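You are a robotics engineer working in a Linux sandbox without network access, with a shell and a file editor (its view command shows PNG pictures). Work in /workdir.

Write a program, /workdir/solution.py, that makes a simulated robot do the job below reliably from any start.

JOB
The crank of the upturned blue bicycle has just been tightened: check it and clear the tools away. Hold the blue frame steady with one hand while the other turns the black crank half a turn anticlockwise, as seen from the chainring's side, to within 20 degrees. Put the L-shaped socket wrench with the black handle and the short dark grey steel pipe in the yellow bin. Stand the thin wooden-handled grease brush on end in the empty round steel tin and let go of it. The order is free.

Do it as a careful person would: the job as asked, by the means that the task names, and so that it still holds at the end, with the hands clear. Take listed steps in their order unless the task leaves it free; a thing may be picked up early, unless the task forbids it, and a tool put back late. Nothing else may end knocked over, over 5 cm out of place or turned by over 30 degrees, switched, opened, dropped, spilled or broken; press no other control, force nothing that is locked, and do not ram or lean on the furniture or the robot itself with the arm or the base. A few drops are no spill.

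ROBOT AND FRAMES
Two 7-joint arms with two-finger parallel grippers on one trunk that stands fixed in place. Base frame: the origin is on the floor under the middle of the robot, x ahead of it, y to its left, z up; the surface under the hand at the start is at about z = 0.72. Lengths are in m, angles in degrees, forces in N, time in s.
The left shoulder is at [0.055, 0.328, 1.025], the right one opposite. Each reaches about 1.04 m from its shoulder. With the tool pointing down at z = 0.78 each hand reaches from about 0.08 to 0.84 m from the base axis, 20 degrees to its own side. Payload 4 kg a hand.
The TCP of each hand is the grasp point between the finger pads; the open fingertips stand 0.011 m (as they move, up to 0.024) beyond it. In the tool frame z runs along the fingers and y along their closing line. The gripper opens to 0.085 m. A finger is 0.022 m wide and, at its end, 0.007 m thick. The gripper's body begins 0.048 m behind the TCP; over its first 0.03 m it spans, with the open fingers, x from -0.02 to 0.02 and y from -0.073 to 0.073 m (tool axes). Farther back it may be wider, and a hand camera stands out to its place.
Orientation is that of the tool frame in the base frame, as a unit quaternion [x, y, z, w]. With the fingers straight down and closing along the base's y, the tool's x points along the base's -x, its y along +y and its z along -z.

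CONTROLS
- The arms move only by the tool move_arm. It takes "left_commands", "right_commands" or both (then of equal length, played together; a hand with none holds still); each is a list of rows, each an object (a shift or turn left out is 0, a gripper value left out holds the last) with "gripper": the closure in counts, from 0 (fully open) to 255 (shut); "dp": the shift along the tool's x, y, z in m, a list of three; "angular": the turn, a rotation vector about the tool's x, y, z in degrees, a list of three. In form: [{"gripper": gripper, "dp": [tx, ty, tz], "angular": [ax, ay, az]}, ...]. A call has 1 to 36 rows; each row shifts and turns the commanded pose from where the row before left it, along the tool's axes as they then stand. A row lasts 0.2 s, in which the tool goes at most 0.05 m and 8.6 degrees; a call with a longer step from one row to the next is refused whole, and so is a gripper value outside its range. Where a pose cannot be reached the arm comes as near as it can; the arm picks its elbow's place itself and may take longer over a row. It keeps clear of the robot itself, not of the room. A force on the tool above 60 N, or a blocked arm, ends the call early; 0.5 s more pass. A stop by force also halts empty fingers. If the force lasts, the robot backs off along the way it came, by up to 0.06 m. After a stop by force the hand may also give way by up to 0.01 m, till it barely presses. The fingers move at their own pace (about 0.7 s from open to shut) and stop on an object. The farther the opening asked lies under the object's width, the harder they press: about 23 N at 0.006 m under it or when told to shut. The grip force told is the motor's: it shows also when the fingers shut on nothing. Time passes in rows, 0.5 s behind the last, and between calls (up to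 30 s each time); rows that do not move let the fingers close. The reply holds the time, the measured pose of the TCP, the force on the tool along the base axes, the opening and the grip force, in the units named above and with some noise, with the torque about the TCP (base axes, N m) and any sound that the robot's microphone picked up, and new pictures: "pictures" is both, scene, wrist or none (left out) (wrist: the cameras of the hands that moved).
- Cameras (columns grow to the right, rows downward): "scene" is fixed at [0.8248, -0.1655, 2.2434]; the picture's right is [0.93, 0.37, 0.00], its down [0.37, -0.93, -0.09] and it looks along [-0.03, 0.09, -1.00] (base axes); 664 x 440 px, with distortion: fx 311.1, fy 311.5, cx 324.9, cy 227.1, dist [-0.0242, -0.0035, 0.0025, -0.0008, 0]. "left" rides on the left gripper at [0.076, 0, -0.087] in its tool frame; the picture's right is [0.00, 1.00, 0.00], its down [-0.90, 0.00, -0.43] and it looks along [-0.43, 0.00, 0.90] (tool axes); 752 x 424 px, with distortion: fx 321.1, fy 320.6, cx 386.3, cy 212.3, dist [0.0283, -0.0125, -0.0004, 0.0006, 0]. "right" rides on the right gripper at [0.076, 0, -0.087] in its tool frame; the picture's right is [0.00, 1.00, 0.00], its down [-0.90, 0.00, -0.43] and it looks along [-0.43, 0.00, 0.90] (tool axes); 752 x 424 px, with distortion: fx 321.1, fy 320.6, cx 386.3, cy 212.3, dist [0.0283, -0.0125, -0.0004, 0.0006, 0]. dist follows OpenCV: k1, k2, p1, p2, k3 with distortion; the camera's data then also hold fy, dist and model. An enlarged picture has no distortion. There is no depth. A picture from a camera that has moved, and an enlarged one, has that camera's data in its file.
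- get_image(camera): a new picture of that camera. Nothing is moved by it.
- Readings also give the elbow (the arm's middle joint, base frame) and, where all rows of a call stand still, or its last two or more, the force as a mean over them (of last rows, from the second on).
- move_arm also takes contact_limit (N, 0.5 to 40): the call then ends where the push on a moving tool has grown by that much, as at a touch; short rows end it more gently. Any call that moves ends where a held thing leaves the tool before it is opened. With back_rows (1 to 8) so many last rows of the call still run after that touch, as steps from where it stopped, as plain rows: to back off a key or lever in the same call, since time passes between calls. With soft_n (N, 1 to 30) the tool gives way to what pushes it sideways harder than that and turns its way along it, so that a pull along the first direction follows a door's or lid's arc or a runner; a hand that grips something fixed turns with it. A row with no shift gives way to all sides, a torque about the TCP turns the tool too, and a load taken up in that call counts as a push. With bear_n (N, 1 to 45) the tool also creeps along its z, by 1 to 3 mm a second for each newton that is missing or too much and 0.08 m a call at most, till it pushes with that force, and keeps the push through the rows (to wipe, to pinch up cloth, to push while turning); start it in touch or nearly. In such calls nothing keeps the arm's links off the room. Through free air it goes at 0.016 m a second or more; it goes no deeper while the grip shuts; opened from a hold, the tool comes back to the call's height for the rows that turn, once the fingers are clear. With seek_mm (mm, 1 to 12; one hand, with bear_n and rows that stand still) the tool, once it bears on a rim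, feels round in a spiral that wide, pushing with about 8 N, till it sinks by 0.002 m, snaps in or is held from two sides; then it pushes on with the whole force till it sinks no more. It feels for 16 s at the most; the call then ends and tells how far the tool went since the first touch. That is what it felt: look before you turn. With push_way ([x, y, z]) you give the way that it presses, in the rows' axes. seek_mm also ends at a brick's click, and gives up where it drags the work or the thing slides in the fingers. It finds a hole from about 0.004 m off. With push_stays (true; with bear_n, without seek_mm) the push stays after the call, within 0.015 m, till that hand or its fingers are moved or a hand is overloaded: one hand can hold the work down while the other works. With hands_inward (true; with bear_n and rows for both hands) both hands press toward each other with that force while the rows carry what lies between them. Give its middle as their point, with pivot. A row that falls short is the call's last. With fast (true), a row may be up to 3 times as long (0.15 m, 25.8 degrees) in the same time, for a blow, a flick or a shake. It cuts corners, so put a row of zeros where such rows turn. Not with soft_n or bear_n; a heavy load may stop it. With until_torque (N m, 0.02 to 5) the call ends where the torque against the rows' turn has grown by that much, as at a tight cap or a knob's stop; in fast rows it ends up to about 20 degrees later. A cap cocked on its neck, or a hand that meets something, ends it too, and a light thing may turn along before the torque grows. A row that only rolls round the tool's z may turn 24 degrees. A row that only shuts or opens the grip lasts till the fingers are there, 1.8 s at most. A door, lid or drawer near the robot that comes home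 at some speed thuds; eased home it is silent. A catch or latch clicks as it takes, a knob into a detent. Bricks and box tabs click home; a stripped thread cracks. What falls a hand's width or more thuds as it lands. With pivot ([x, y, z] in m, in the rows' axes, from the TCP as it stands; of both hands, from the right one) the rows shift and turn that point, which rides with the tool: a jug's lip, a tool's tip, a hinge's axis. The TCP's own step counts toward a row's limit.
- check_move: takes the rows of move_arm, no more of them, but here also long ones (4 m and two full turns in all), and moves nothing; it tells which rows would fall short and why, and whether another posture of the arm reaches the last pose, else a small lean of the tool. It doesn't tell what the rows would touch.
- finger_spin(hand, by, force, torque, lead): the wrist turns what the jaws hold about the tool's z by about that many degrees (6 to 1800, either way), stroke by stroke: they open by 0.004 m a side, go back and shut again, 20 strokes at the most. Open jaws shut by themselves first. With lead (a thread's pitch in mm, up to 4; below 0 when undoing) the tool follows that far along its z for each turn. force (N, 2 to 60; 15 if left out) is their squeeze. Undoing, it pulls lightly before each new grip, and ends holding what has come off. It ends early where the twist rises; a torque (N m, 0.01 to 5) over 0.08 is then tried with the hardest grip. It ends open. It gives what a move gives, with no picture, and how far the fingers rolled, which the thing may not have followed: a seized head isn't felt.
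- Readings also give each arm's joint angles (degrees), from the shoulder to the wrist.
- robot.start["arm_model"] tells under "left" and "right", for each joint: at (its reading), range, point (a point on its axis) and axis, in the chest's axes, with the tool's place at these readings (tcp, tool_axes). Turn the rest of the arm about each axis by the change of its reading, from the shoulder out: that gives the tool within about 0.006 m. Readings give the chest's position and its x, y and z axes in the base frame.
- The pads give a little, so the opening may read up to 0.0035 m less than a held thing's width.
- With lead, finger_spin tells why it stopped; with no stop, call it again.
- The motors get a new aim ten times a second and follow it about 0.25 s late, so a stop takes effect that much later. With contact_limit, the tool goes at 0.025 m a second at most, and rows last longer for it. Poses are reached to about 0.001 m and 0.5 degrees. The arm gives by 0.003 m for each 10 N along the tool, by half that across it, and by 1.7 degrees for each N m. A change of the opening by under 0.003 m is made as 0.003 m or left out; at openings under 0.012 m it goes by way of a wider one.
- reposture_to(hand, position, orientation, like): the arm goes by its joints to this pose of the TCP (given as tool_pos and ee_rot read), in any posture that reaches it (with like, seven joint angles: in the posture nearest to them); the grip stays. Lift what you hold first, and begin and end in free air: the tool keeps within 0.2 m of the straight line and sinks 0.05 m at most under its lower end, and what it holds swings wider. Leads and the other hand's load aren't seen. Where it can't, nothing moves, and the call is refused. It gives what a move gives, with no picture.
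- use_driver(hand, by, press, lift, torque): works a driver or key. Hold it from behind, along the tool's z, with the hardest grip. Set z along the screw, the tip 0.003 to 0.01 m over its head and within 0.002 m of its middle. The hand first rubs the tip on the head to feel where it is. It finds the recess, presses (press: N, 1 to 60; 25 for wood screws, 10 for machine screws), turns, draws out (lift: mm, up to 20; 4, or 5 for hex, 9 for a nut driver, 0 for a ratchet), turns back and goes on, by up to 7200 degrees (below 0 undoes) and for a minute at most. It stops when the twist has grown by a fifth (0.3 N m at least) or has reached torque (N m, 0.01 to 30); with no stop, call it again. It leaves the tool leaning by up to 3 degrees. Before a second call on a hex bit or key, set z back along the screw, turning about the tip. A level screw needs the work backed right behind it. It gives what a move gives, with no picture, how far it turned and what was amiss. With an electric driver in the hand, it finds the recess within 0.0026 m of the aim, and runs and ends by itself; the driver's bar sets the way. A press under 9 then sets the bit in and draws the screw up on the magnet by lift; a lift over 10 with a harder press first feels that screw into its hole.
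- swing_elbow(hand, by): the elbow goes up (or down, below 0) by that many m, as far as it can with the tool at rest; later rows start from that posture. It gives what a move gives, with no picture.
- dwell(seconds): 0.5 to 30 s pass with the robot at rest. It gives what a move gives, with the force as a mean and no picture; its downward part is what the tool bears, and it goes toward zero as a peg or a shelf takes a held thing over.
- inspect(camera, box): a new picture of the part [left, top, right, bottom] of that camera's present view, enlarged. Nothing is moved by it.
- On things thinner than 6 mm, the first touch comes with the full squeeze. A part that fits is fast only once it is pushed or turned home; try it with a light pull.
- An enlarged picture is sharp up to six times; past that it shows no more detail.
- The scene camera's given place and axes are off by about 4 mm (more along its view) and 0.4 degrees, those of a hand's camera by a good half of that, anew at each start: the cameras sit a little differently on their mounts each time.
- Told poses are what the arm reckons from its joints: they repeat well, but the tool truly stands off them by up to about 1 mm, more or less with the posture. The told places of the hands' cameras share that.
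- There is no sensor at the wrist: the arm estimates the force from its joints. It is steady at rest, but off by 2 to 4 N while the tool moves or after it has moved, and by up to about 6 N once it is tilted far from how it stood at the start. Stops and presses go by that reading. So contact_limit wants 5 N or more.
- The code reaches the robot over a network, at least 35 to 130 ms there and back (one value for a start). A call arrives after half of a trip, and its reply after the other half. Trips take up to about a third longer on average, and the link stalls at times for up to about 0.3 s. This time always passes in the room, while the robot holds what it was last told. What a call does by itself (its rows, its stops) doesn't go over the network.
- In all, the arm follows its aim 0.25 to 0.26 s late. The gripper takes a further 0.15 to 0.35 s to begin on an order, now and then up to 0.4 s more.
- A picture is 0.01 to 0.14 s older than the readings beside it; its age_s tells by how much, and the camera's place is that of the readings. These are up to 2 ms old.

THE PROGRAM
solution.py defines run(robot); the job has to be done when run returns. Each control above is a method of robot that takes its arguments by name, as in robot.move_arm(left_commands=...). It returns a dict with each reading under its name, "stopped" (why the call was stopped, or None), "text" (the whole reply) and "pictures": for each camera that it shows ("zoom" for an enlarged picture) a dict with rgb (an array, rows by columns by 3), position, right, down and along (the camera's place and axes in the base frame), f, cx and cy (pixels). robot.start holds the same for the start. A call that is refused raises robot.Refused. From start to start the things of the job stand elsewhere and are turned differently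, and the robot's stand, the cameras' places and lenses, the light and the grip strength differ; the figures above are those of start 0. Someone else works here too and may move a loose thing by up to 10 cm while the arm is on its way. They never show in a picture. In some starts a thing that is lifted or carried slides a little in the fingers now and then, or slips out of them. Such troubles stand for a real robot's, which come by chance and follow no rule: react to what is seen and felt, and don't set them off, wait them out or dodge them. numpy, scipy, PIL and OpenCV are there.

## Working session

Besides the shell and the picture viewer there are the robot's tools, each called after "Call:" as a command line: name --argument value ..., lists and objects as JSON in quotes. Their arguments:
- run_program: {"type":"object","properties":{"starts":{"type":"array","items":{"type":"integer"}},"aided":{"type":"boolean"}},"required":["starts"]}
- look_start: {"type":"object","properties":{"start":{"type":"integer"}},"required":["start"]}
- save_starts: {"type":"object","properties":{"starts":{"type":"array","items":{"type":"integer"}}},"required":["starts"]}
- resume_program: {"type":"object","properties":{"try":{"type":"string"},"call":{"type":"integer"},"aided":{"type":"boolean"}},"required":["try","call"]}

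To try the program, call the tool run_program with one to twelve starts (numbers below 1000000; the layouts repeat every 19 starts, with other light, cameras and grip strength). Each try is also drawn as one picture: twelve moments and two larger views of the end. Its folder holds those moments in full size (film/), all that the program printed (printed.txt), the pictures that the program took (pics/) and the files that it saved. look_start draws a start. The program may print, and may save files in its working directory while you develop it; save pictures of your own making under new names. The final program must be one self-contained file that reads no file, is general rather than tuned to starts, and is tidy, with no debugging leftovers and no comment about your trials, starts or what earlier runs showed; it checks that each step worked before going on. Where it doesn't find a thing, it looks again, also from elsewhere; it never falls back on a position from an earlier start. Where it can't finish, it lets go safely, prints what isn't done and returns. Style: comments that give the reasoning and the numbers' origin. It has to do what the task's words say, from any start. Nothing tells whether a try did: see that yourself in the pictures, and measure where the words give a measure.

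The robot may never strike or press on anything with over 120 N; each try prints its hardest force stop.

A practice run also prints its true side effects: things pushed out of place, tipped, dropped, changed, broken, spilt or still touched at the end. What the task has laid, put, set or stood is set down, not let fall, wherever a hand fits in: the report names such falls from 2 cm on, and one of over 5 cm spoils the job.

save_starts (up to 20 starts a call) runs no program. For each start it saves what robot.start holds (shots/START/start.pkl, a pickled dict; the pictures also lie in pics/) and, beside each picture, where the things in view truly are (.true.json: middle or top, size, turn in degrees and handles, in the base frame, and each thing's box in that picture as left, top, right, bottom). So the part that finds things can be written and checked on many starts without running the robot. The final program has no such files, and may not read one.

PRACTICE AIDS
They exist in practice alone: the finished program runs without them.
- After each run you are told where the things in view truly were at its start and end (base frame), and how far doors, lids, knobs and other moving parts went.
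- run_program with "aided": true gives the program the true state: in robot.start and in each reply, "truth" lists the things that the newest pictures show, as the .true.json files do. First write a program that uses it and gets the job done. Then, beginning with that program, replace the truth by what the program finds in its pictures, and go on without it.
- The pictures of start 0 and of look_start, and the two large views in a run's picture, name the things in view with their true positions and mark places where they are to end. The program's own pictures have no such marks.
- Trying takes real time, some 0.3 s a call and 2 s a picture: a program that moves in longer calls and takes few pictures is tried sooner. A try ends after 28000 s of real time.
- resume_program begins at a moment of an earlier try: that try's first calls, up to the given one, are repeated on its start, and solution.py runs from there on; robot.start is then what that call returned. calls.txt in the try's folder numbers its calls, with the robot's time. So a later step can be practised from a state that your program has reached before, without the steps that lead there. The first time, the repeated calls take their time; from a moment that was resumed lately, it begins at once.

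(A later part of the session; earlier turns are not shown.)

View /workdir/runs/039_start1032/film.png

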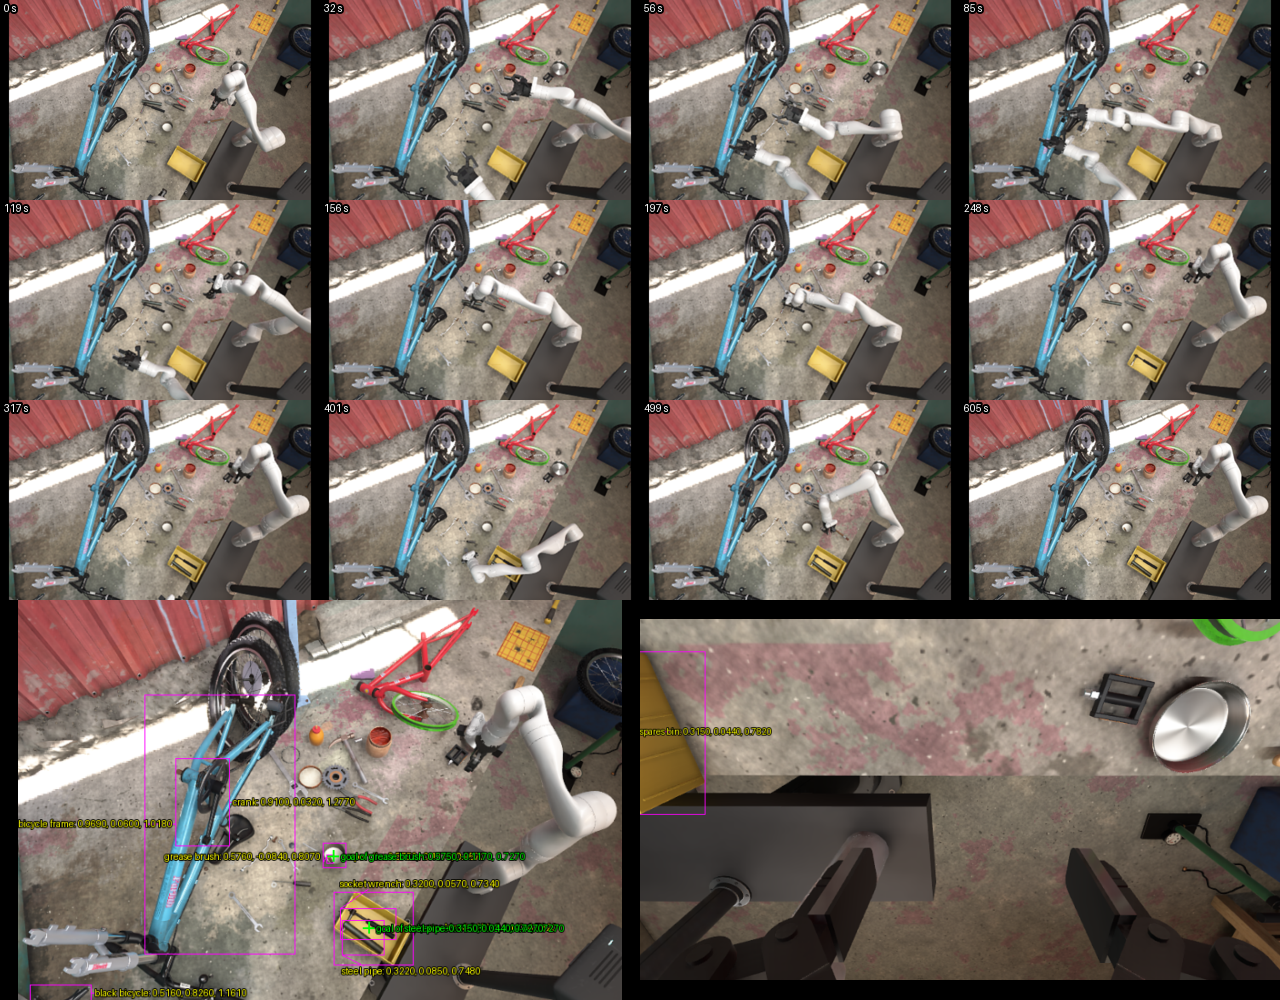

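View /workdir/runs/039_start1029/film.png

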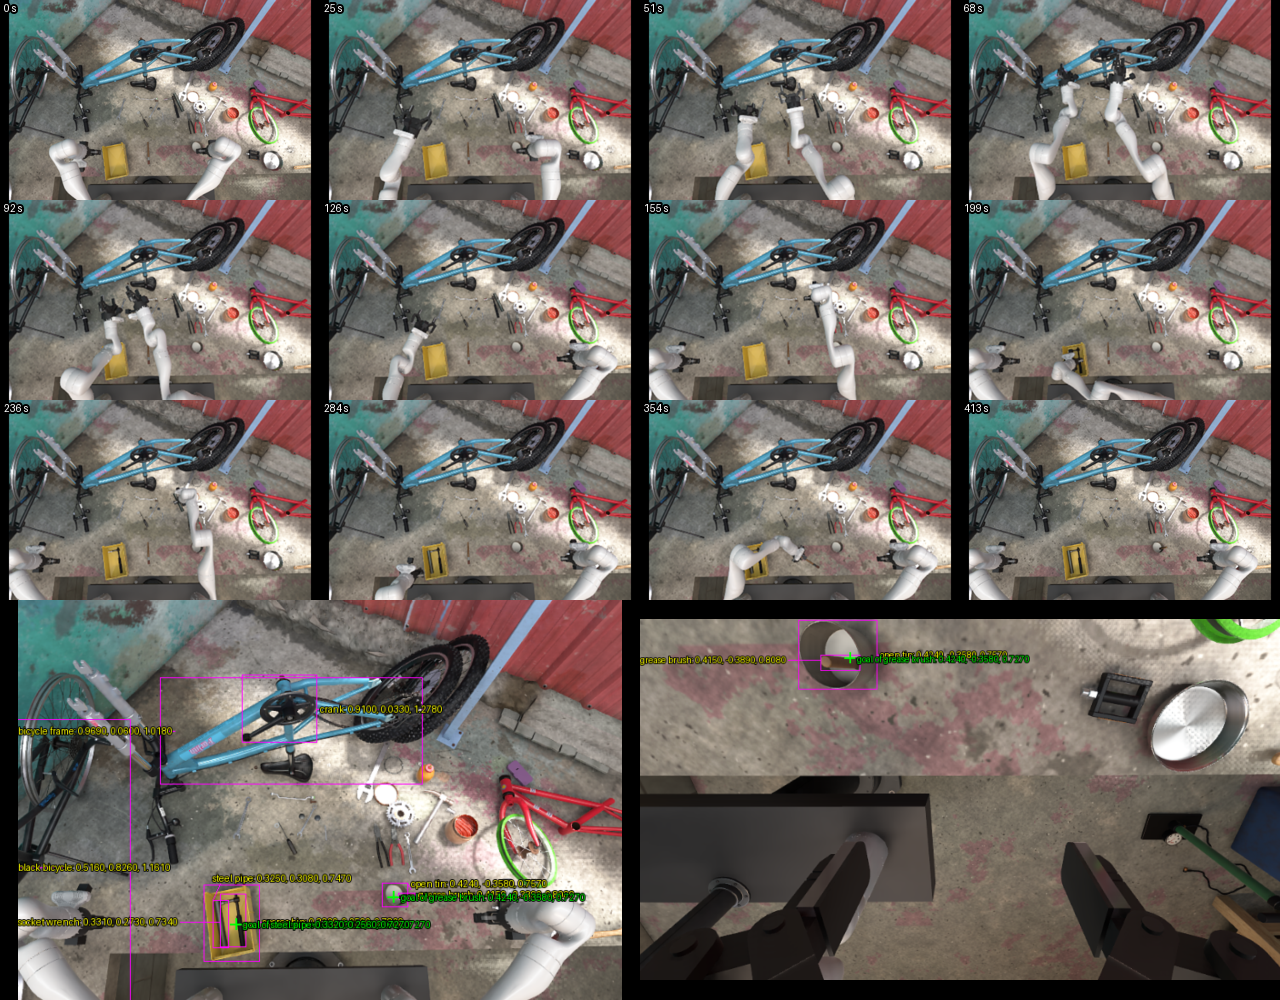

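Call:
run_program --starts '[1034,1035,1036,1037,1038,1039,1040,1041,1042,1043,1044,1045]'

```text
start 1034: the program ran to its end; ended at 449 s after 195 calls; force stops 0; side effects: none; picture: runs/040_start1034/film.png
truly, at the start (base frame, m): bicycle frame middle [1.019, 0.06, 1.018], turned -90.0 degrees; crank middle [0.964, 0.011, 1.289], turned to -0.5 degrees (shut 0.0, open 360.0); socket wrench middle [0.803, -0.172, 0.73], turned -168.0 degrees; spares bin middle [0.536, 0.377, 0.782], turned -82.0 degrees; steel pipe middle [0.847, -0.234, 0.732], turned -157.0 degrees; grease brush middle [0.382, -0.243, 0.727], turned -83.0 degrees; open tin middle [0.454, -0.032, 0.757], turned 175.0 degrees
truly, at the end (base frame, m): bicycle frame middle [1.02, 0.06, 1.018], turned -90.0 degrees; crank middle [0.96, 0.033, 1.278], turned to 180.2 degrees (shut 0.0, open 360.0); socket wrench middle [0.537, 0.36, 0.734], turned 7.0 degrees; spares bin middle [0.536, 0.377, 0.782], turned -82.0 degrees; steel pipe middle [0.525, 0.418, 0.736], turned -173.0 degrees; grease brush middle [0.44, 0.009, 0.807], turned -63.0 degrees; open tin middle [0.451, -0.022, 0.757], turned 175.0 degrees; black bicycle middle [0.564, 0.821, 1.161], turned -90.0 degrees
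truly, parts that move: crank turns from 0 (shut) to 360 (open) degrees: -0.5 at the start, -1.4 to 180.2 on the way, 180.2 at the end; chain turns from -100 (shut) to 100 (open) degrees: 4.4 at the start, 4.4 to 4.6 on the way, 4.6 at the end; chain turns from -100 (shut) to 100 (open) degrees: -3.3 at the start, -3.9 to -3.3 on the way, -3.9 at the end; chain turns from -100 (shut) to 100 (open) degrees: 8.6 at the start, 8.6 to 8.8 on the way, 8.8 at the end; chain turns from -100 (shut) to 100 (open) degrees: -5.7 at the start, -5.8 to -5.7 on the way, -5.8 at the end; chain turns from -100 (shut) to 100 (open) degrees: 0.8 at the start, 0.8 to 1.4 on the way, 1.4 at the end; chain turns from -100 (shut) to 100 (open) degrees: -4.7 at the start, -4.7 to -4.4 on the way, -4.4 at the end; chain turns from -100 (shut) to 100 (open) degrees: 0.4 at the start, 0.1 to 0.4 on the way, 0.1 at the end
Each step is seen to be done.

start 1035: the program ran to its end; ended at 391 s after 157 calls; force stops 0; side effects: none; picture: runs/040_start1035/film.png
truly, at the start (base frame, m): bicycle frame middle [0.969, 0.11, 1.018], turned -90.0 degrees; crank middle [0.914, 0.061, 1.289], turned to -0.5 degrees (shut 0.0, open 360.0); socket wrench middle [0.753, -0.122, 0.73], turned -168.0 degrees; spares bin middle [0.478, 0.372, 0.782], turned -45.0 degrees; steel pipe middle [0.797, -0.184, 0.732], turned -157.0 degrees; grease brush middle [0.477, -0.194, 0.727], turned 13.0 degrees; open tin middle [0.436, -0.419, 0.757], turned -118.0 degrees
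truly, at the end (base frame, m): bicycle frame middle [0.97, 0.11, 1.018], turned -90.0 degrees; crank middle [0.911, 0.083, 1.278], turned to 179.1 degrees (shut 0.0, open 360.0); socket wrench middle [0.467, 0.38, 0.734], turned -136.0 degrees; spares bin middle [0.478, 0.372, 0.782], turned -45.0 degrees; steel pipe middle [0.448, 0.386, 0.744], turned -144.0 degrees; grease brush middle [0.435, -0.458, 0.807], turned 93.0 degrees; open tin middle [0.436, -0.425, 0.757], turned -118.0 degrees; black bicycle middle [0.516, 0.876, 1.161], turned -90.0 degrees; pedal middle [0.363, -0.741, 0.73], turned -10.0 degrees
truly, parts that move: crank turns from 0 (shut) to 360 (open) degrees: -0.5 at the start, -1.4 to 179.1 on the way, 179.1 at the end; chain turns from -100 (shut) to 100 (open) degrees: 4.4 at the start, -9 to 4.6 on the way, -9 at the end; rear derailleur turns from -14 (shut) to 14 (open) degrees: -0.4 at the start, -1 to -0.4 on the way, -1 at the end; chain turns from -100 (shut) to 100 (open) degrees: 4.4 at the start, 4.4 to 4.5 on the way, 4.5 at the end; chain turns from -100 (shut) to 100 (open) degrees: -7.9 at the start, -7.9 to -7.9 on the way, -7.9 at the end; chain turns from -100 (shut) to 100 (open) degrees: 13.7 at the start, 13.7 to 13.7 on the way, 13.7 at the end; chain turns from -100 (shut) to 100 (open) degrees: 3.9 at the start, 3.7 to 3.9 on the way, 3.7 at the end; chain turns from -100 (shut) to 100 (open) degrees: 8.6 at the start, 8.6 to 8.8 on the way, 8.8 at the end
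Each step is seen to be done.

start 1036: the program ran to its end; ended at 424 s after 187 calls; force stops 0; side effects: none; picture: runs/040_start1036/film.png
truly, at the start (base frame, m): bicycle frame middle [0.969, 0.06, 1.018], turned -90.0 degrees; crank middle [0.914, 0.011, 1.289], turned to -0.5 degrees (shut 0.0, open 360.0); socket wrench middle [0.753, -0.172, 0.73], turned -168.0 degrees; spares bin middle [0.338, 0.383, 0.782], turned 115.0 degrees; steel pipe middle [0.797, -0.234, 0.732], turned -157.0 degrees; grease brush middle [0.335, -0.219, 0.727], turned 1.0 degrees; open tin middle [0.435, -0.422, 0.757], turned 25.0 degrees
truly, at the end (base frame, m): bicycle frame middle [0.969, 0.06, 1.018], turned -90.0 degrees; crank middle [0.91, 0.033, 1.277], turned to 181.2 degrees (shut 0.0, open 360.0); socket wrench middle [0.34, 0.4, 0.734], turned -154.0 degrees; spares bin middle [0.338, 0.383, 0.782], turned 115.0 degrees; steel pipe middle [0.324, 0.422, 0.747], turned -158.0 degrees; grease brush middle [0.426, -0.463, 0.807], turned 68.0 degrees; open tin middle [0.434, -0.43, 0.757], turned 23.0 degrees; black bicycle middle [0.516, 0.826, 1.161], turned -90.0 degrees
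truly, parts that move: crank turns from 0 (shut) to 360 (open) degrees: -0.5 at the start, -0.9 to 181.2 on the way, 181.2 at the end; lower fork legs slides from 0 (shut) to 35 (open) mm: 0.5 at the start, 0.4 to 0.5 on the way, 0.4 at the end; rear derailleur turns from -14 (shut) to 14 (open) degrees: -0.4 at the start, -0.4 to -0.4 on the way, -0.4 at the end; chain turns from -100 (shut) to 100 (open) degrees: 13.7 at the start, 13.7 to 13.7 on the way, 13.7 at the end; chain turns from -100 (shut) to 100 (open) degrees: -7.9 at the start, -7.9 to -7.9 on the way, -7.9 at the end; chain turns from -100 (shut) to 100 (open) degrees: 3.9 at the start, 3.6 to 3.9 on the way, 3.6 at the end; chain turns from -100 (shut) to 100 (open) degrees: 4.4 at the start, 4.4 to 4.5 on the way, 4.5 at the end; chain turns from -100 (shut) to 100 (open) degrees: -7.2 at the start, -7.3 to -7.2 on the way, -7.3 at the end
Looking again: the grease brush left the fingers.
Each step is seen to be done.

start 1037: the program ran to its end; ended at 394 s after 167 calls; force stops 0; side effects: none; picture: runs/040_start1037/film.png
truly, at the start (base frame, m): bicycle frame middle [0.969, 0.11, 1.018], turned -90.0 degrees; crank middle [0.914, 0.061, 1.289], turned to -0.5 degrees (shut 0.0, open 360.0); socket wrench middle [0.753, -0.122, 0.73], turned -168.0 degrees; spares bin middle [0.303, 0.158, 0.782], turned -165.0 degrees; steel pipe middle [0.797, -0.184, 0.732], turned -157.0 degrees; grease brush middle [0.517, 0.053, 0.727], turned 66.0 degrees; open tin middle [0.332, -0.202, 0.757], turned 78.0 degrees
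truly, at the end (base frame, m): bicycle frame middle [0.969, 0.11, 1.018], turned -90.0 degrees; crank middle [0.91, 0.083, 1.277], turned to 181.6 degrees (shut 0.0, open 360.0); socket wrench middle [0.29, 0.16, 0.734], turned -75.0 degrees; spares bin middle [0.303, 0.158, 0.782], turned -165.0 degrees; steel pipe middle [0.262, 0.154, 0.747], turned -78.0 degrees; grease brush middle [0.31, -0.232, 0.807], turned 63.0 degrees; open tin middle [0.33, -0.205, 0.757], turned 76.0 degrees; pedal middle [0.363, -0.741, 0.73], turned -10.0 degrees
truly, parts that move: crank turns from 0 (shut) to 360 (open) degrees: -0.5 at the start, -1.4 to 181.6 on the way, 181.6 at the end; chain turns from -100 (shut) to 100 (open) degrees: 8.6 at the start, -3.5 to 8.6 on the way, -3.5 at the end; chain turns from -100 (shut) to 100 (open) degrees: 4.4 at the start, 4.4 to 4.6 on the way, 4.6 at the end; chain turns from -100 (shut) to 100 (open) degrees: 8.6 at the start, 8.6 to 8.8 on the way, 8.8 at the end; rear derailleur turns from -14 (shut) to 14 (open) degrees: -0.4 at the start, -1 to -0.4 on the way, -1 at the end; chain turns from -100 (shut) to 100 (open) degrees: -7.9 at the start, -7.9 to -7.9 on the way, -7.9 at the end; chain turns from -100 (shut) to 100 (open) degrees: 13.7 at the start, 13.7 to 13.7 on the way, 13.7 at the end; chain turns from -100 (shut) to 100 (open) degrees: 3.9 at the start, 3.6 to 3.9 on the way, 3.6 at the end
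Looking again: the grease brush is no longer where it was.
Each step is seen to be done.

start 1038: the program ran to its end; ended at 506 s after 228 calls; force stops 0; side effects: none; picture: runs/040_start1038/film.png
truly, at the start (base frame, m): bicycle frame middle [1.019, 0.06, 1.018], turned -90.0 degrees; crank middle [0.964, 0.011, 1.289], turned to -0.5 degrees (shut 0.0, open 360.0); socket wrench middle [0.803, -0.172, 0.73], turned -168.0 degrees; spares bin middle [0.445, 0.162, 0.782], turned -66.0 degrees; steel pipe middle [0.847, -0.234, 0.732], turned -157.0 degrees; grease brush middle [0.388, -0.062, 0.727], turned -63.0 degrees; open tin middle [0.587, -0.082, 0.757], turned -7.0 degrees
truly, at the end (base frame, m): bicycle frame middle [1.021, 0.061, 1.018], turned -90.0 degrees; crank middle [0.962, 0.033, 1.278], turned to 179.7 degrees (shut 0.0, open 360.0); socket wrench middle [0.443, 0.175, 0.734], turned -156.0 degrees; spares bin middle [0.445, 0.162, 0.782], turned -66.0 degrees; steel pipe middle [0.426, 0.21, 0.747], turned -157.0 degrees; grease brush middle [0.598, -0.043, 0.807], turned -116.0 degrees; open tin middle [0.588, -0.075, 0.757], turned -8.0 degrees; black bicycle middle [0.566, 0.826, 1.161], turned -90.0 degrees
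truly, parts that move: crank turns from 0 (shut) to 360 (open) degrees: -0.5 at the start, -1.4 to 179.7 on the way, 179.7 at the end; chain turns from -100 (shut) to 100 (open) degrees: 4.4 at the start, 4.4 to 4.5 on the way, 4.5 at the end; chain turns from -100 (shut) to 100 (open) degrees: -3.3 at the start, -3.7 to -3.3 on the way, -3.7 at the end; chain turns from -100 (shut) to 100 (open) degrees: 8.6 at the start, 8.6 to 8.7 on the way, 8.7 at the end; chain turns from -100 (shut) to 100 (open) degrees: -5.7 at the start, -5.8 to -5.7 on the way, -5.8 at the end; chain turns from -100 (shut) to 100 (open) degrees: 0.8 at the start, 0.8 to 1.2 on the way, 1.2 at the end; chain turns from -100 (shut) to 100 (open) degrees: -4.7 at the start, -4.7 to -4.5 on the way, -4.5 at the end; chain turns from -100 (shut) to 100 (open) degrees: 0.4 at the start, 0.2 to 0.4 on the way, 0.2 at the end
Looking again: the grease brush left the fingers.
Looking again: the grease brush is no longer where it was.
Looking again: the grease brush left the fingers.
Looking again: the grease brush left the fingers.
Each step is seen to be done.

start 1039: the program ran to its end; ended at 375 s after 159 calls; force stops 0; side effects: none; picture: runs/040_start1039/film.png
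truly, at the start (base frame, m): bicycle frame middle [0.969, 0.11, 1.018], turned -90.0 degrees; crank middle [0.914, 0.061, 1.289], turned to -0.5 degrees (shut 0.0, open 360.0); socket wrench middle [0.753, -0.122, 0.73], turned -168.0 degrees; spares bin middle [0.349, 0.0, 0.782], turned 89.0 degrees; steel pipe middle [0.797, -0.184, 0.732], turned -157.0 degrees; grease brush middle [0.373, -0.25, 0.727], turned 115.0 degrees; open tin middle [0.557, -0.034, 0.757], turned -20.0 degrees
truly, at the end (base frame, m): bicycle frame middle [0.969, 0.11, 1.018], turned -90.0 degrees; crank middle [0.91, 0.082, 1.277], turned to 182.1 degrees (shut 0.0, open 360.0); socket wrench middle [0.353, 0.014, 0.734], turned -180.0 degrees; spares bin middle [0.349, 0.0, 0.782], turned 89.0 degrees; steel pipe middle [0.356, 0.046, 0.748], turned -1.0 degrees; grease brush middle [0.557, 0.004, 0.807], turned -81.0 degrees; open tin middle [0.558, -0.029, 0.757], turned -19.0 degrees; black bicycle middle [0.516, 0.876, 1.161], turned -90.0 degrees; pedal middle [0.363, -0.741, 0.73], turned -10.0 degrees
truly, parts that move: crank turns from 0 (shut) to 360 (open) degrees: -0.5 at the start, -1.4 to 182.1 on the way, 182.1 at the end; chain turns from -100 (shut) to 100 (open) degrees: 8.6 at the start, -3.6 to 8.6 on the way, -3.6 at the end; chain turns from -100 (shut) to 100 (open) degrees: 4.4 at the start, 4.4 to 4.6 on the way, 4.6 at the end; chain turns from -100 (shut) to 100 (open) degrees: 8.6 at the start, 8.6 to 8.8 on the way, 8.8 at the end; rear derailleur turns from -14 (shut) to 14 (open) degrees: -0.4 at the start, -1 to -0.4 on the way, -1 at the end; chain turns from -100 (shut) to 100 (open) degrees: -7.9 at the start, -7.9 to -7.4 on the way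, -7.4 at the end; chain turns from -100 (shut) to 100 (open) degrees: 13.7 at the start, 13.7 to 13.7 on the way, 13.7 at the end; chain turns from -100 (shut) to 100 (open) degrees: 3.9 at the start, 3.9 to 3.9 on the way, 3.9 at the end
Each step is seen to be done.

start 1040: the program ran to its end; ended at 413 s after 168 calls; force stops 0; side effects: none; picture: runs/040_start1040/film.png
truly, at the start (base frame, m): bicycle frame middle [0.969, 0.11, 1.018], turned -90.0 degrees; crank middle [0.914, 0.061, 1.289], turned to -0.5 degrees (shut 0.0, open 360.0); socket wrench middle [0.753, -0.122, 0.73], turned -168.0 degrees; spares bin middle [0.438, 0.163, 0.782], turned -20.0 degrees; steel pipe middle [0.797, -0.184, 0.732], turned -157.0 degrees; grease brush middle [0.379, -0.251, 0.727], turned 116.0 degrees; open tin middle [0.471, -0.067, 0.757], turned 34.0 degrees
truly, at the end (base frame, m): bicycle frame middle [0.969, 0.11, 1.018], turned -90.0 degrees; crank middle [0.91, 0.083, 1.278], turned to 178.5 degrees (shut 0.0, open 360.0); socket wrench middle [0.427, 0.17, 0.734], turned -108.0 degrees; spares bin middle [0.438, 0.163, 0.782], turned -20.0 degrees; steel pipe middle [0.403, 0.183, 0.748], turned -113.0 degrees; grease brush middle [0.501, -0.084, 0.807], turned 132.0 degrees; open tin middle [0.475, -0.063, 0.757], turned 33.0 degrees; black bicycle middle [0.516, 0.876, 1.161], turned -90.0 degrees; pedal middle [0.363, -0.741, 0.73], turned -10.0 degrees
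truly, parts that move: crank turns from 0 (shut) to 360 (open) degrees: -0.5 at the start, -1.5 to 178.5 on the way, 178.5 at the end; chain turns from -100 (shut) to 100 (open) degrees: 8.6 at the start, -3.5 to 8.6 on the way, -3.5 at the end; chain turns from -100 (shut) to 100 (open) degrees: 4.4 at the start, 4.4 to 4.6 on the way, 4.6 at the end; chain turns from -100 (shut) to 100 (open) degrees: 8.6 at the start, 8.6 to 8.8 on the way, 8.8 at the end; rear derailleur turns from -14 (shut) to 14 (open) degrees: -0.4 at the start, -1 to -0.4 on the way, -1 at the end; chain turns from -100 (shut) to 100 (open) degrees: -7.9 at the start, -7.9 to -7.9 on the way, -7.9 at the end; chain turns from -100 (shut) to 100 (open) degrees: 13.7 at the start, 13.7 to 13.7 on the way, 13.7 at the end; chain turns from -100 (shut) to 100 (open) degrees: 3.9 at the start, 3.6 to 3.9 on the way, 3.6 at the end
Each step is seen to be done.

start 1041: the program ran to its end; ended at 370 s after 151 calls; force stops 0; side effects: none; picture: runs/040_start1041/film.png
truly, at the start (base frame, m): bicycle frame middle [0.969, 0.11, 1.018], turned -90.0 degrees; crank middle [0.914, 0.061, 1.289], turned to -0.5 degrees (shut 0.0, open 360.0); socket wrench middle [0.753, -0.122, 0.73], turned -168.0 degrees; spares bin middle [0.413, 0.33, 0.782], turned -86.0 degrees; steel pipe middle [0.797, -0.184, 0.732], turned -157.0 degrees; grease brush middle [0.473, -0.053, 0.727], turned -89.0 degrees; open tin middle [0.376, -0.363, 0.757], turned 178.0 degrees
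truly, at the end (base frame, m): bicycle frame middle [0.969, 0.11, 1.018], turned -90.0 degrees; crank middle [0.91, 0.083, 1.278], turned to 179.8 degrees (shut 0.0, open 360.0); socket wrench middle [0.406, 0.338, 0.734], turned 5.0 degrees; spares bin middle [0.413, 0.33, 0.782], turned -86.0 degrees; steel pipe middle [0.396, 0.33, 0.746], turned -177.0 degrees; grease brush middle [0.355, -0.396, 0.807], turned 70.0 degrees; open tin middle [0.372, -0.367, 0.757], turned -179.0 degrees; pedal middle [0.363, -0.741, 0.73], turned -10.0 degrees
truly, parts that move: crank turns from 0 (shut) to 360 (open) degrees: -0.5 at the start, -1.4 to 179.8 on the way, 179.8 at the end; chain turns from -100 (shut) to 100 (open) degrees: 8.6 at the start, 4.6 to 8.6 on the way, 4.6 at the end; chain turns from -100 (shut) to 100 (open) degrees: 4.4 at the start, 4.4 to 4.6 on the way, 4.6 at the end; chain turns from -100 (shut) to 100 (open) degrees: 8.6 at the start, 8.6 to 8.8 on the way, 8.8 at the end; rear derailleur turns from -14 (shut) to 14 (open) degrees: -0.4 at the start, -1 to -0.4 on the way, -1 at the end; chain turns from -100 (shut) to 100 (open) degrees: -7.9 at the start, -7.9 to -7.4 on the way, -7.4 at the end; chain turns from -100 (shut) to 100 (open) degrees: 13.7 at the start, 13.7 to 13.7 on the way, 13.7 at the end; chain turns from -100 (shut) to 100 (open) degrees: 3.9 at the start, 3.6 to 3.9 on the way, 3.6 at the end
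Each step is seen to be done.

start 1042: the program ran to its end; ended at 353 s after 152 calls; force stops 0; side effects: none; picture: runs/040_start1042/film.png
truly, at the start (base frame, m): bicycle frame middle [0.969, 0.06, 1.018], turned -90.0 degrees; crank middle [0.914, 0.011, 1.289], turned to -0.5 degrees (shut 0.0, open 360.0); socket wrench middle [0.753, -0.172, 0.73], turned -168.0 degrees; spares bin middle [0.335, 0.217, 0.782], turned -56.0 degrees; steel pipe middle [0.797, -0.234, 0.732], turned -157.0 degrees; grease brush middle [0.321, -0.144, 0.727], turned -24.0 degrees; open tin middle [0.357, -0.257, 0.757], turned 38.0 degrees
truly, at the end (base frame, m): bicycle frame middle [0.969, 0.06, 1.018], turned -90.0 degrees; crank middle [0.91, 0.032, 1.277], turned to 182.8 degrees (shut 0.0, open 360.0); socket wrench middle [0.331, 0.228, 0.734], turned -145.0 degrees; spares bin middle [0.335, 0.217, 0.782], turned -56.0 degrees; steel pipe middle [0.315, 0.255, 0.747], turned -149.0 degrees; grease brush middle [0.336, -0.288, 0.807], turned 61.0 degrees; open tin middle [0.355, -0.261, 0.757], turned 36.0 degrees; black bicycle middle [0.516, 0.826, 1.161], turned -90.0 degrees
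truly, parts that move: crank turns from 0 (shut) to 360 (open) degrees: -0.5 at the start, -0.9 to 182.8 on the way, 182.8 at the end; lower fork legs slides from 0 (shut) to 35 (open) mm: 0.5 at the start, 0.4 to 0.5 on the way, 0.4 at the end; rear derailleur turns from -14 (shut) to 14 (open) degrees: -0.4 at the start, -0.4 to -0.4 on the way, -0.4 at the end; chain turns from -100 (shut) to 100 (open) degrees: 13.7 at the start, 13.7 to 13.7 on the way, 13.7 at the end; chain turns from -100 (shut) to 100 (open) degrees: -7.9 at the start, -7.9 to -7.9 on the way, -7.9 at the end; chain turns from -100 (shut) to 100 (open) degrees: 3.9 at the start, 3.6 to 3.9 on the way, 3.6 at the end; chain turns from -100 (shut) to 100 (open) degrees: 4.4 at the start, 4.4 to 4.5 on the way, 4.5 at the end; chain turns from -100 (shut) to 100 (open) degrees: -3.3 at the start, -3.8 to -3.3 on the way, -3.8 at the end
Each step is seen to be done.

start 1043: the program ran to its end; ended at 373 s after 152 calls; force stops 0; side effects: none; picture: runs/040_start1043/film.png
truly, at the start (base frame, m): bicycle frame middle [0.969, 0.11, 1.018], turned -90.0 degrees; crank middle [0.914, 0.061, 1.289], turned to -0.5 degrees (shut 0.0, open 360.0); socket wrench middle [0.753, -0.122, 0.73], turned -168.0 degrees; spares bin middle [0.372, 0.31, 0.782], turned -115.0 degrees; steel pipe middle [0.797, -0.184, 0.732], turned -157.0 degrees; grease brush middle [0.369, -0.13, 0.727], turned -177.0 degrees; open tin middle [0.559, -0.114, 0.757], turned 12.0 degrees
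truly, at the end (base frame, m): bicycle frame middle [0.969, 0.11, 1.018], turned -90.0 degrees; crank middle [0.91, 0.083, 1.278], turned to 179.4 degrees (shut 0.0, open 360.0); socket wrench middle [0.363, 0.299, 0.734], turned -25.0 degrees; spares bin middle [0.372, 0.31, 0.782], turned -116.0 degrees; steel pipe middle [0.4, 0.355, 0.736], turned -26.0 degrees; grease brush middle [0.557, -0.076, 0.807], turned -92.0 degrees; open tin middle [0.56, -0.109, 0.757], turned 15.0 degrees; black bicycle middle [0.516, 0.876, 1.161], turned -90.0 degrees; pedal middle [0.363, -0.741, 0.73], turned -10.0 degrees
truly, parts that move: crank turns from 0 (shut) to 360 (open) degrees: -0.5 at the start, -1.4 to 179.4 on the way, 179.4 at the end; chain turns from -100 (shut) to 100 (open) degrees: 8.6 at the start, -3.5 to 8.6 on the way, -3.5 at the end; chain turns from -100 (shut) to 100 (open) degrees: 4.4 at the start, 4.4 to 4.6 on the way, 4.6 at the end; chain turns from -100 (shut) to 100 (open) degrees: 8.6 at the start, 8.6 to 8.8 on the way, 8.8 at the end; rear derailleur turns from -14 (shut) to 14 (open) degrees: -0.4 at the start, -1 to -0.4 on the way, -1 at the end; chain turns from -100 (shut) to 100 (open) degrees: -7.9 at the start, -7.9 to -7.9 on the way, -7.9 at the end; chain turns from -100 (shut) to 100 (open) degrees: 13.7 at the start, 13.7 to 13.7 on the way, 13.7 at the end; chain turns from -100 (shut) to 100 (open) degrees: 3.9 at the start, 3.6 to 3.9 on the way, 3.6 at the end
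Each step is seen to be done.

start 1044: the program ran to its end; ended at 397 s after 169 calls; force stops 0; side effects: none; picture: runs/040_start1044/film.png
truly, at the start (base frame, m): bicycle frame middle [0.969, 0.11, 1.018], turned -90.0 degrees; crank middle [0.914, 0.061, 1.289], turned to -0.5 degrees (shut 0.0, open 360.0); socket wrench middle [0.753, -0.122, 0.73], turned -168.0 degrees; spares bin middle [0.311, 0.254, 0.782], turned 19.0 degrees; steel pipe middle [0.797, -0.184, 0.732], turned -157.0 degrees; grease brush middle [0.37, 0.027, 0.727], turned 120.0 degrees; open tin middle [0.525, -0.145, 0.757], turned 103.0 degrees
truly, at the end (base frame, m): bicycle frame middle [0.969, 0.11, 1.018], turned -90.0 degrees; crank middle [0.91, 0.083, 1.278], turned to 179.8 degrees (shut 0.0, open 360.0); socket wrench middle [0.296, 0.25, 0.734], turned -71.0 degrees; spares bin middle [0.311, 0.254, 0.782], turned 19.0 degrees; steel pipe middle [0.309, 0.236, 0.736], turned -76.0 degrees; grease brush middle [0.545, -0.175, 0.807], turned 115.0 degrees; open tin middle [0.527, -0.147, 0.757], turned 102.0 degrees; black bicycle middle [0.516, 0.876, 1.161], turned -90.0 degrees; pedal middle [0.363, -0.741, 0.73], turned -10.0 degrees
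truly, parts that move: crank turns from 0 (shut) to 360 (open) degrees: -0.5 at the start, -1.4 to 179.8 on the way, 179.8 at the end; chain turns from -100 (shut) to 100 (open) degrees: 8.6 at the start, 4.6 to 8.6 on the way, 4.6 at the end; chain turns from -100 (shut) to 100 (open) degrees: 4.4 at the start, 4.4 to 4.6 on the way, 4.6 at the end; chain turns from -100 (shut) to 100 (open) degrees: 8.6 at the start, 8.6 to 8.8 on the way, 8.8 at the end; rear derailleur turns from -14 (shut) to 14 (open) degrees: -0.4 at the start, -1 to -0.4 on the way, -1 at the end; chain turns from -100 (shut) to 100 (open) degrees: -7.9 at the start, -7.9 to -7.9 on the way, -7.9 at the end; chain turns from -100 (shut) to 100 (open) degrees: 13.7 at the start, 13.7 to 13.7 on the way, 13.7 at the end; chain turns from -100 (shut) to 100 (open) degrees: 3.9 at the start, 3.6 to 3.9 on the way, 3.6 at the end
Each step is seen to be done.

start 1045: the program ran to its end; ended at 378 s after 164 calls; force stops 0; side effects: none; picture: runs/040_start1045/film.png
truly, at the start (base frame, m): bicycle frame middle [0.969, 0.11, 1.018], turned -90.0 degrees; crank middle [0.914, 0.061, 1.289], turned to -0.5 degrees (shut 0.0, open 360.0); socket wrench middle [0.753, -0.122, 0.73], turned -168.0 degrees; spares bin middle [0.363, 0.399, 0.782], turned -156.0 degrees; steel pipe middle [0.797, -0.184, 0.732], turned -157.0 degrees; grease brush middle [0.515, -0.037, 0.727], turned 100.0 degrees; open tin middle [0.406, -0.388, 0.757], turned 108.0 degrees
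truly, at the end (base frame, m): bicycle frame middle [0.972, 0.111, 1.018], turned -90.0 degrees; crank middle [0.913, 0.083, 1.278], turned to 178.5 degrees (shut 0.0, open 360.0); socket wrench middle [0.35, 0.391, 0.734], turned -65.0 degrees; spares bin middle [0.363, 0.399, 0.782], turned -156.0 degrees; steel pipe middle [0.413, 0.417, 0.736], turned -65.0 degrees; grease brush middle [0.402, -0.425, 0.807], turned 80.0 degrees; open tin middle [0.405, -0.392, 0.757], turned 110.0 degrees; black bicycle middle [0.516, 0.876, 1.161], turned -90.0 degrees; pedal middle [0.363, -0.741, 0.73], turned -10.0 degrees
truly, parts that move: crank turns from 0 (shut) to 360 (open) degrees: -0.5 at the start, -1.4 to 178.5 on the way, 178.5 at the end; chain turns from -100 (shut) to 100 (open) degrees: 4.4 at the start, -3.5 to 4.6 on the way, -3.5 at the end; rear derailleur turns from -14 (shut) to 14 (open) degrees: -0.4 at the start, -1 to -0.4 on the way, -1 at the end; chain turns from -100 (shut) to 100 (open) degrees: 4.4 at the start, 4.4 to 4.5 on the way, 4.5 at the end; chain turns from -100 (shut) to 100 (open) degrees: -7.9 at the start, -7.9 to -7.9 on the way, -7.9 at the end; chain turns from -100 (shut) to 100 (open) degrees: 13.7 at the start, 13.7 to 13.7 on the way, 13.7 at the end; chain turns from -100 (shut) to 100 (open) degrees: 8.6 at the start, 8.6 to 8.7 on the way, 8.7 at the end; chain turns from -100 (shut) to 100 (open) degrees: 3.9 at the start, 3.7 to 3.9 on the way, 3.7 at the end
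Each step is seen to be done.
```

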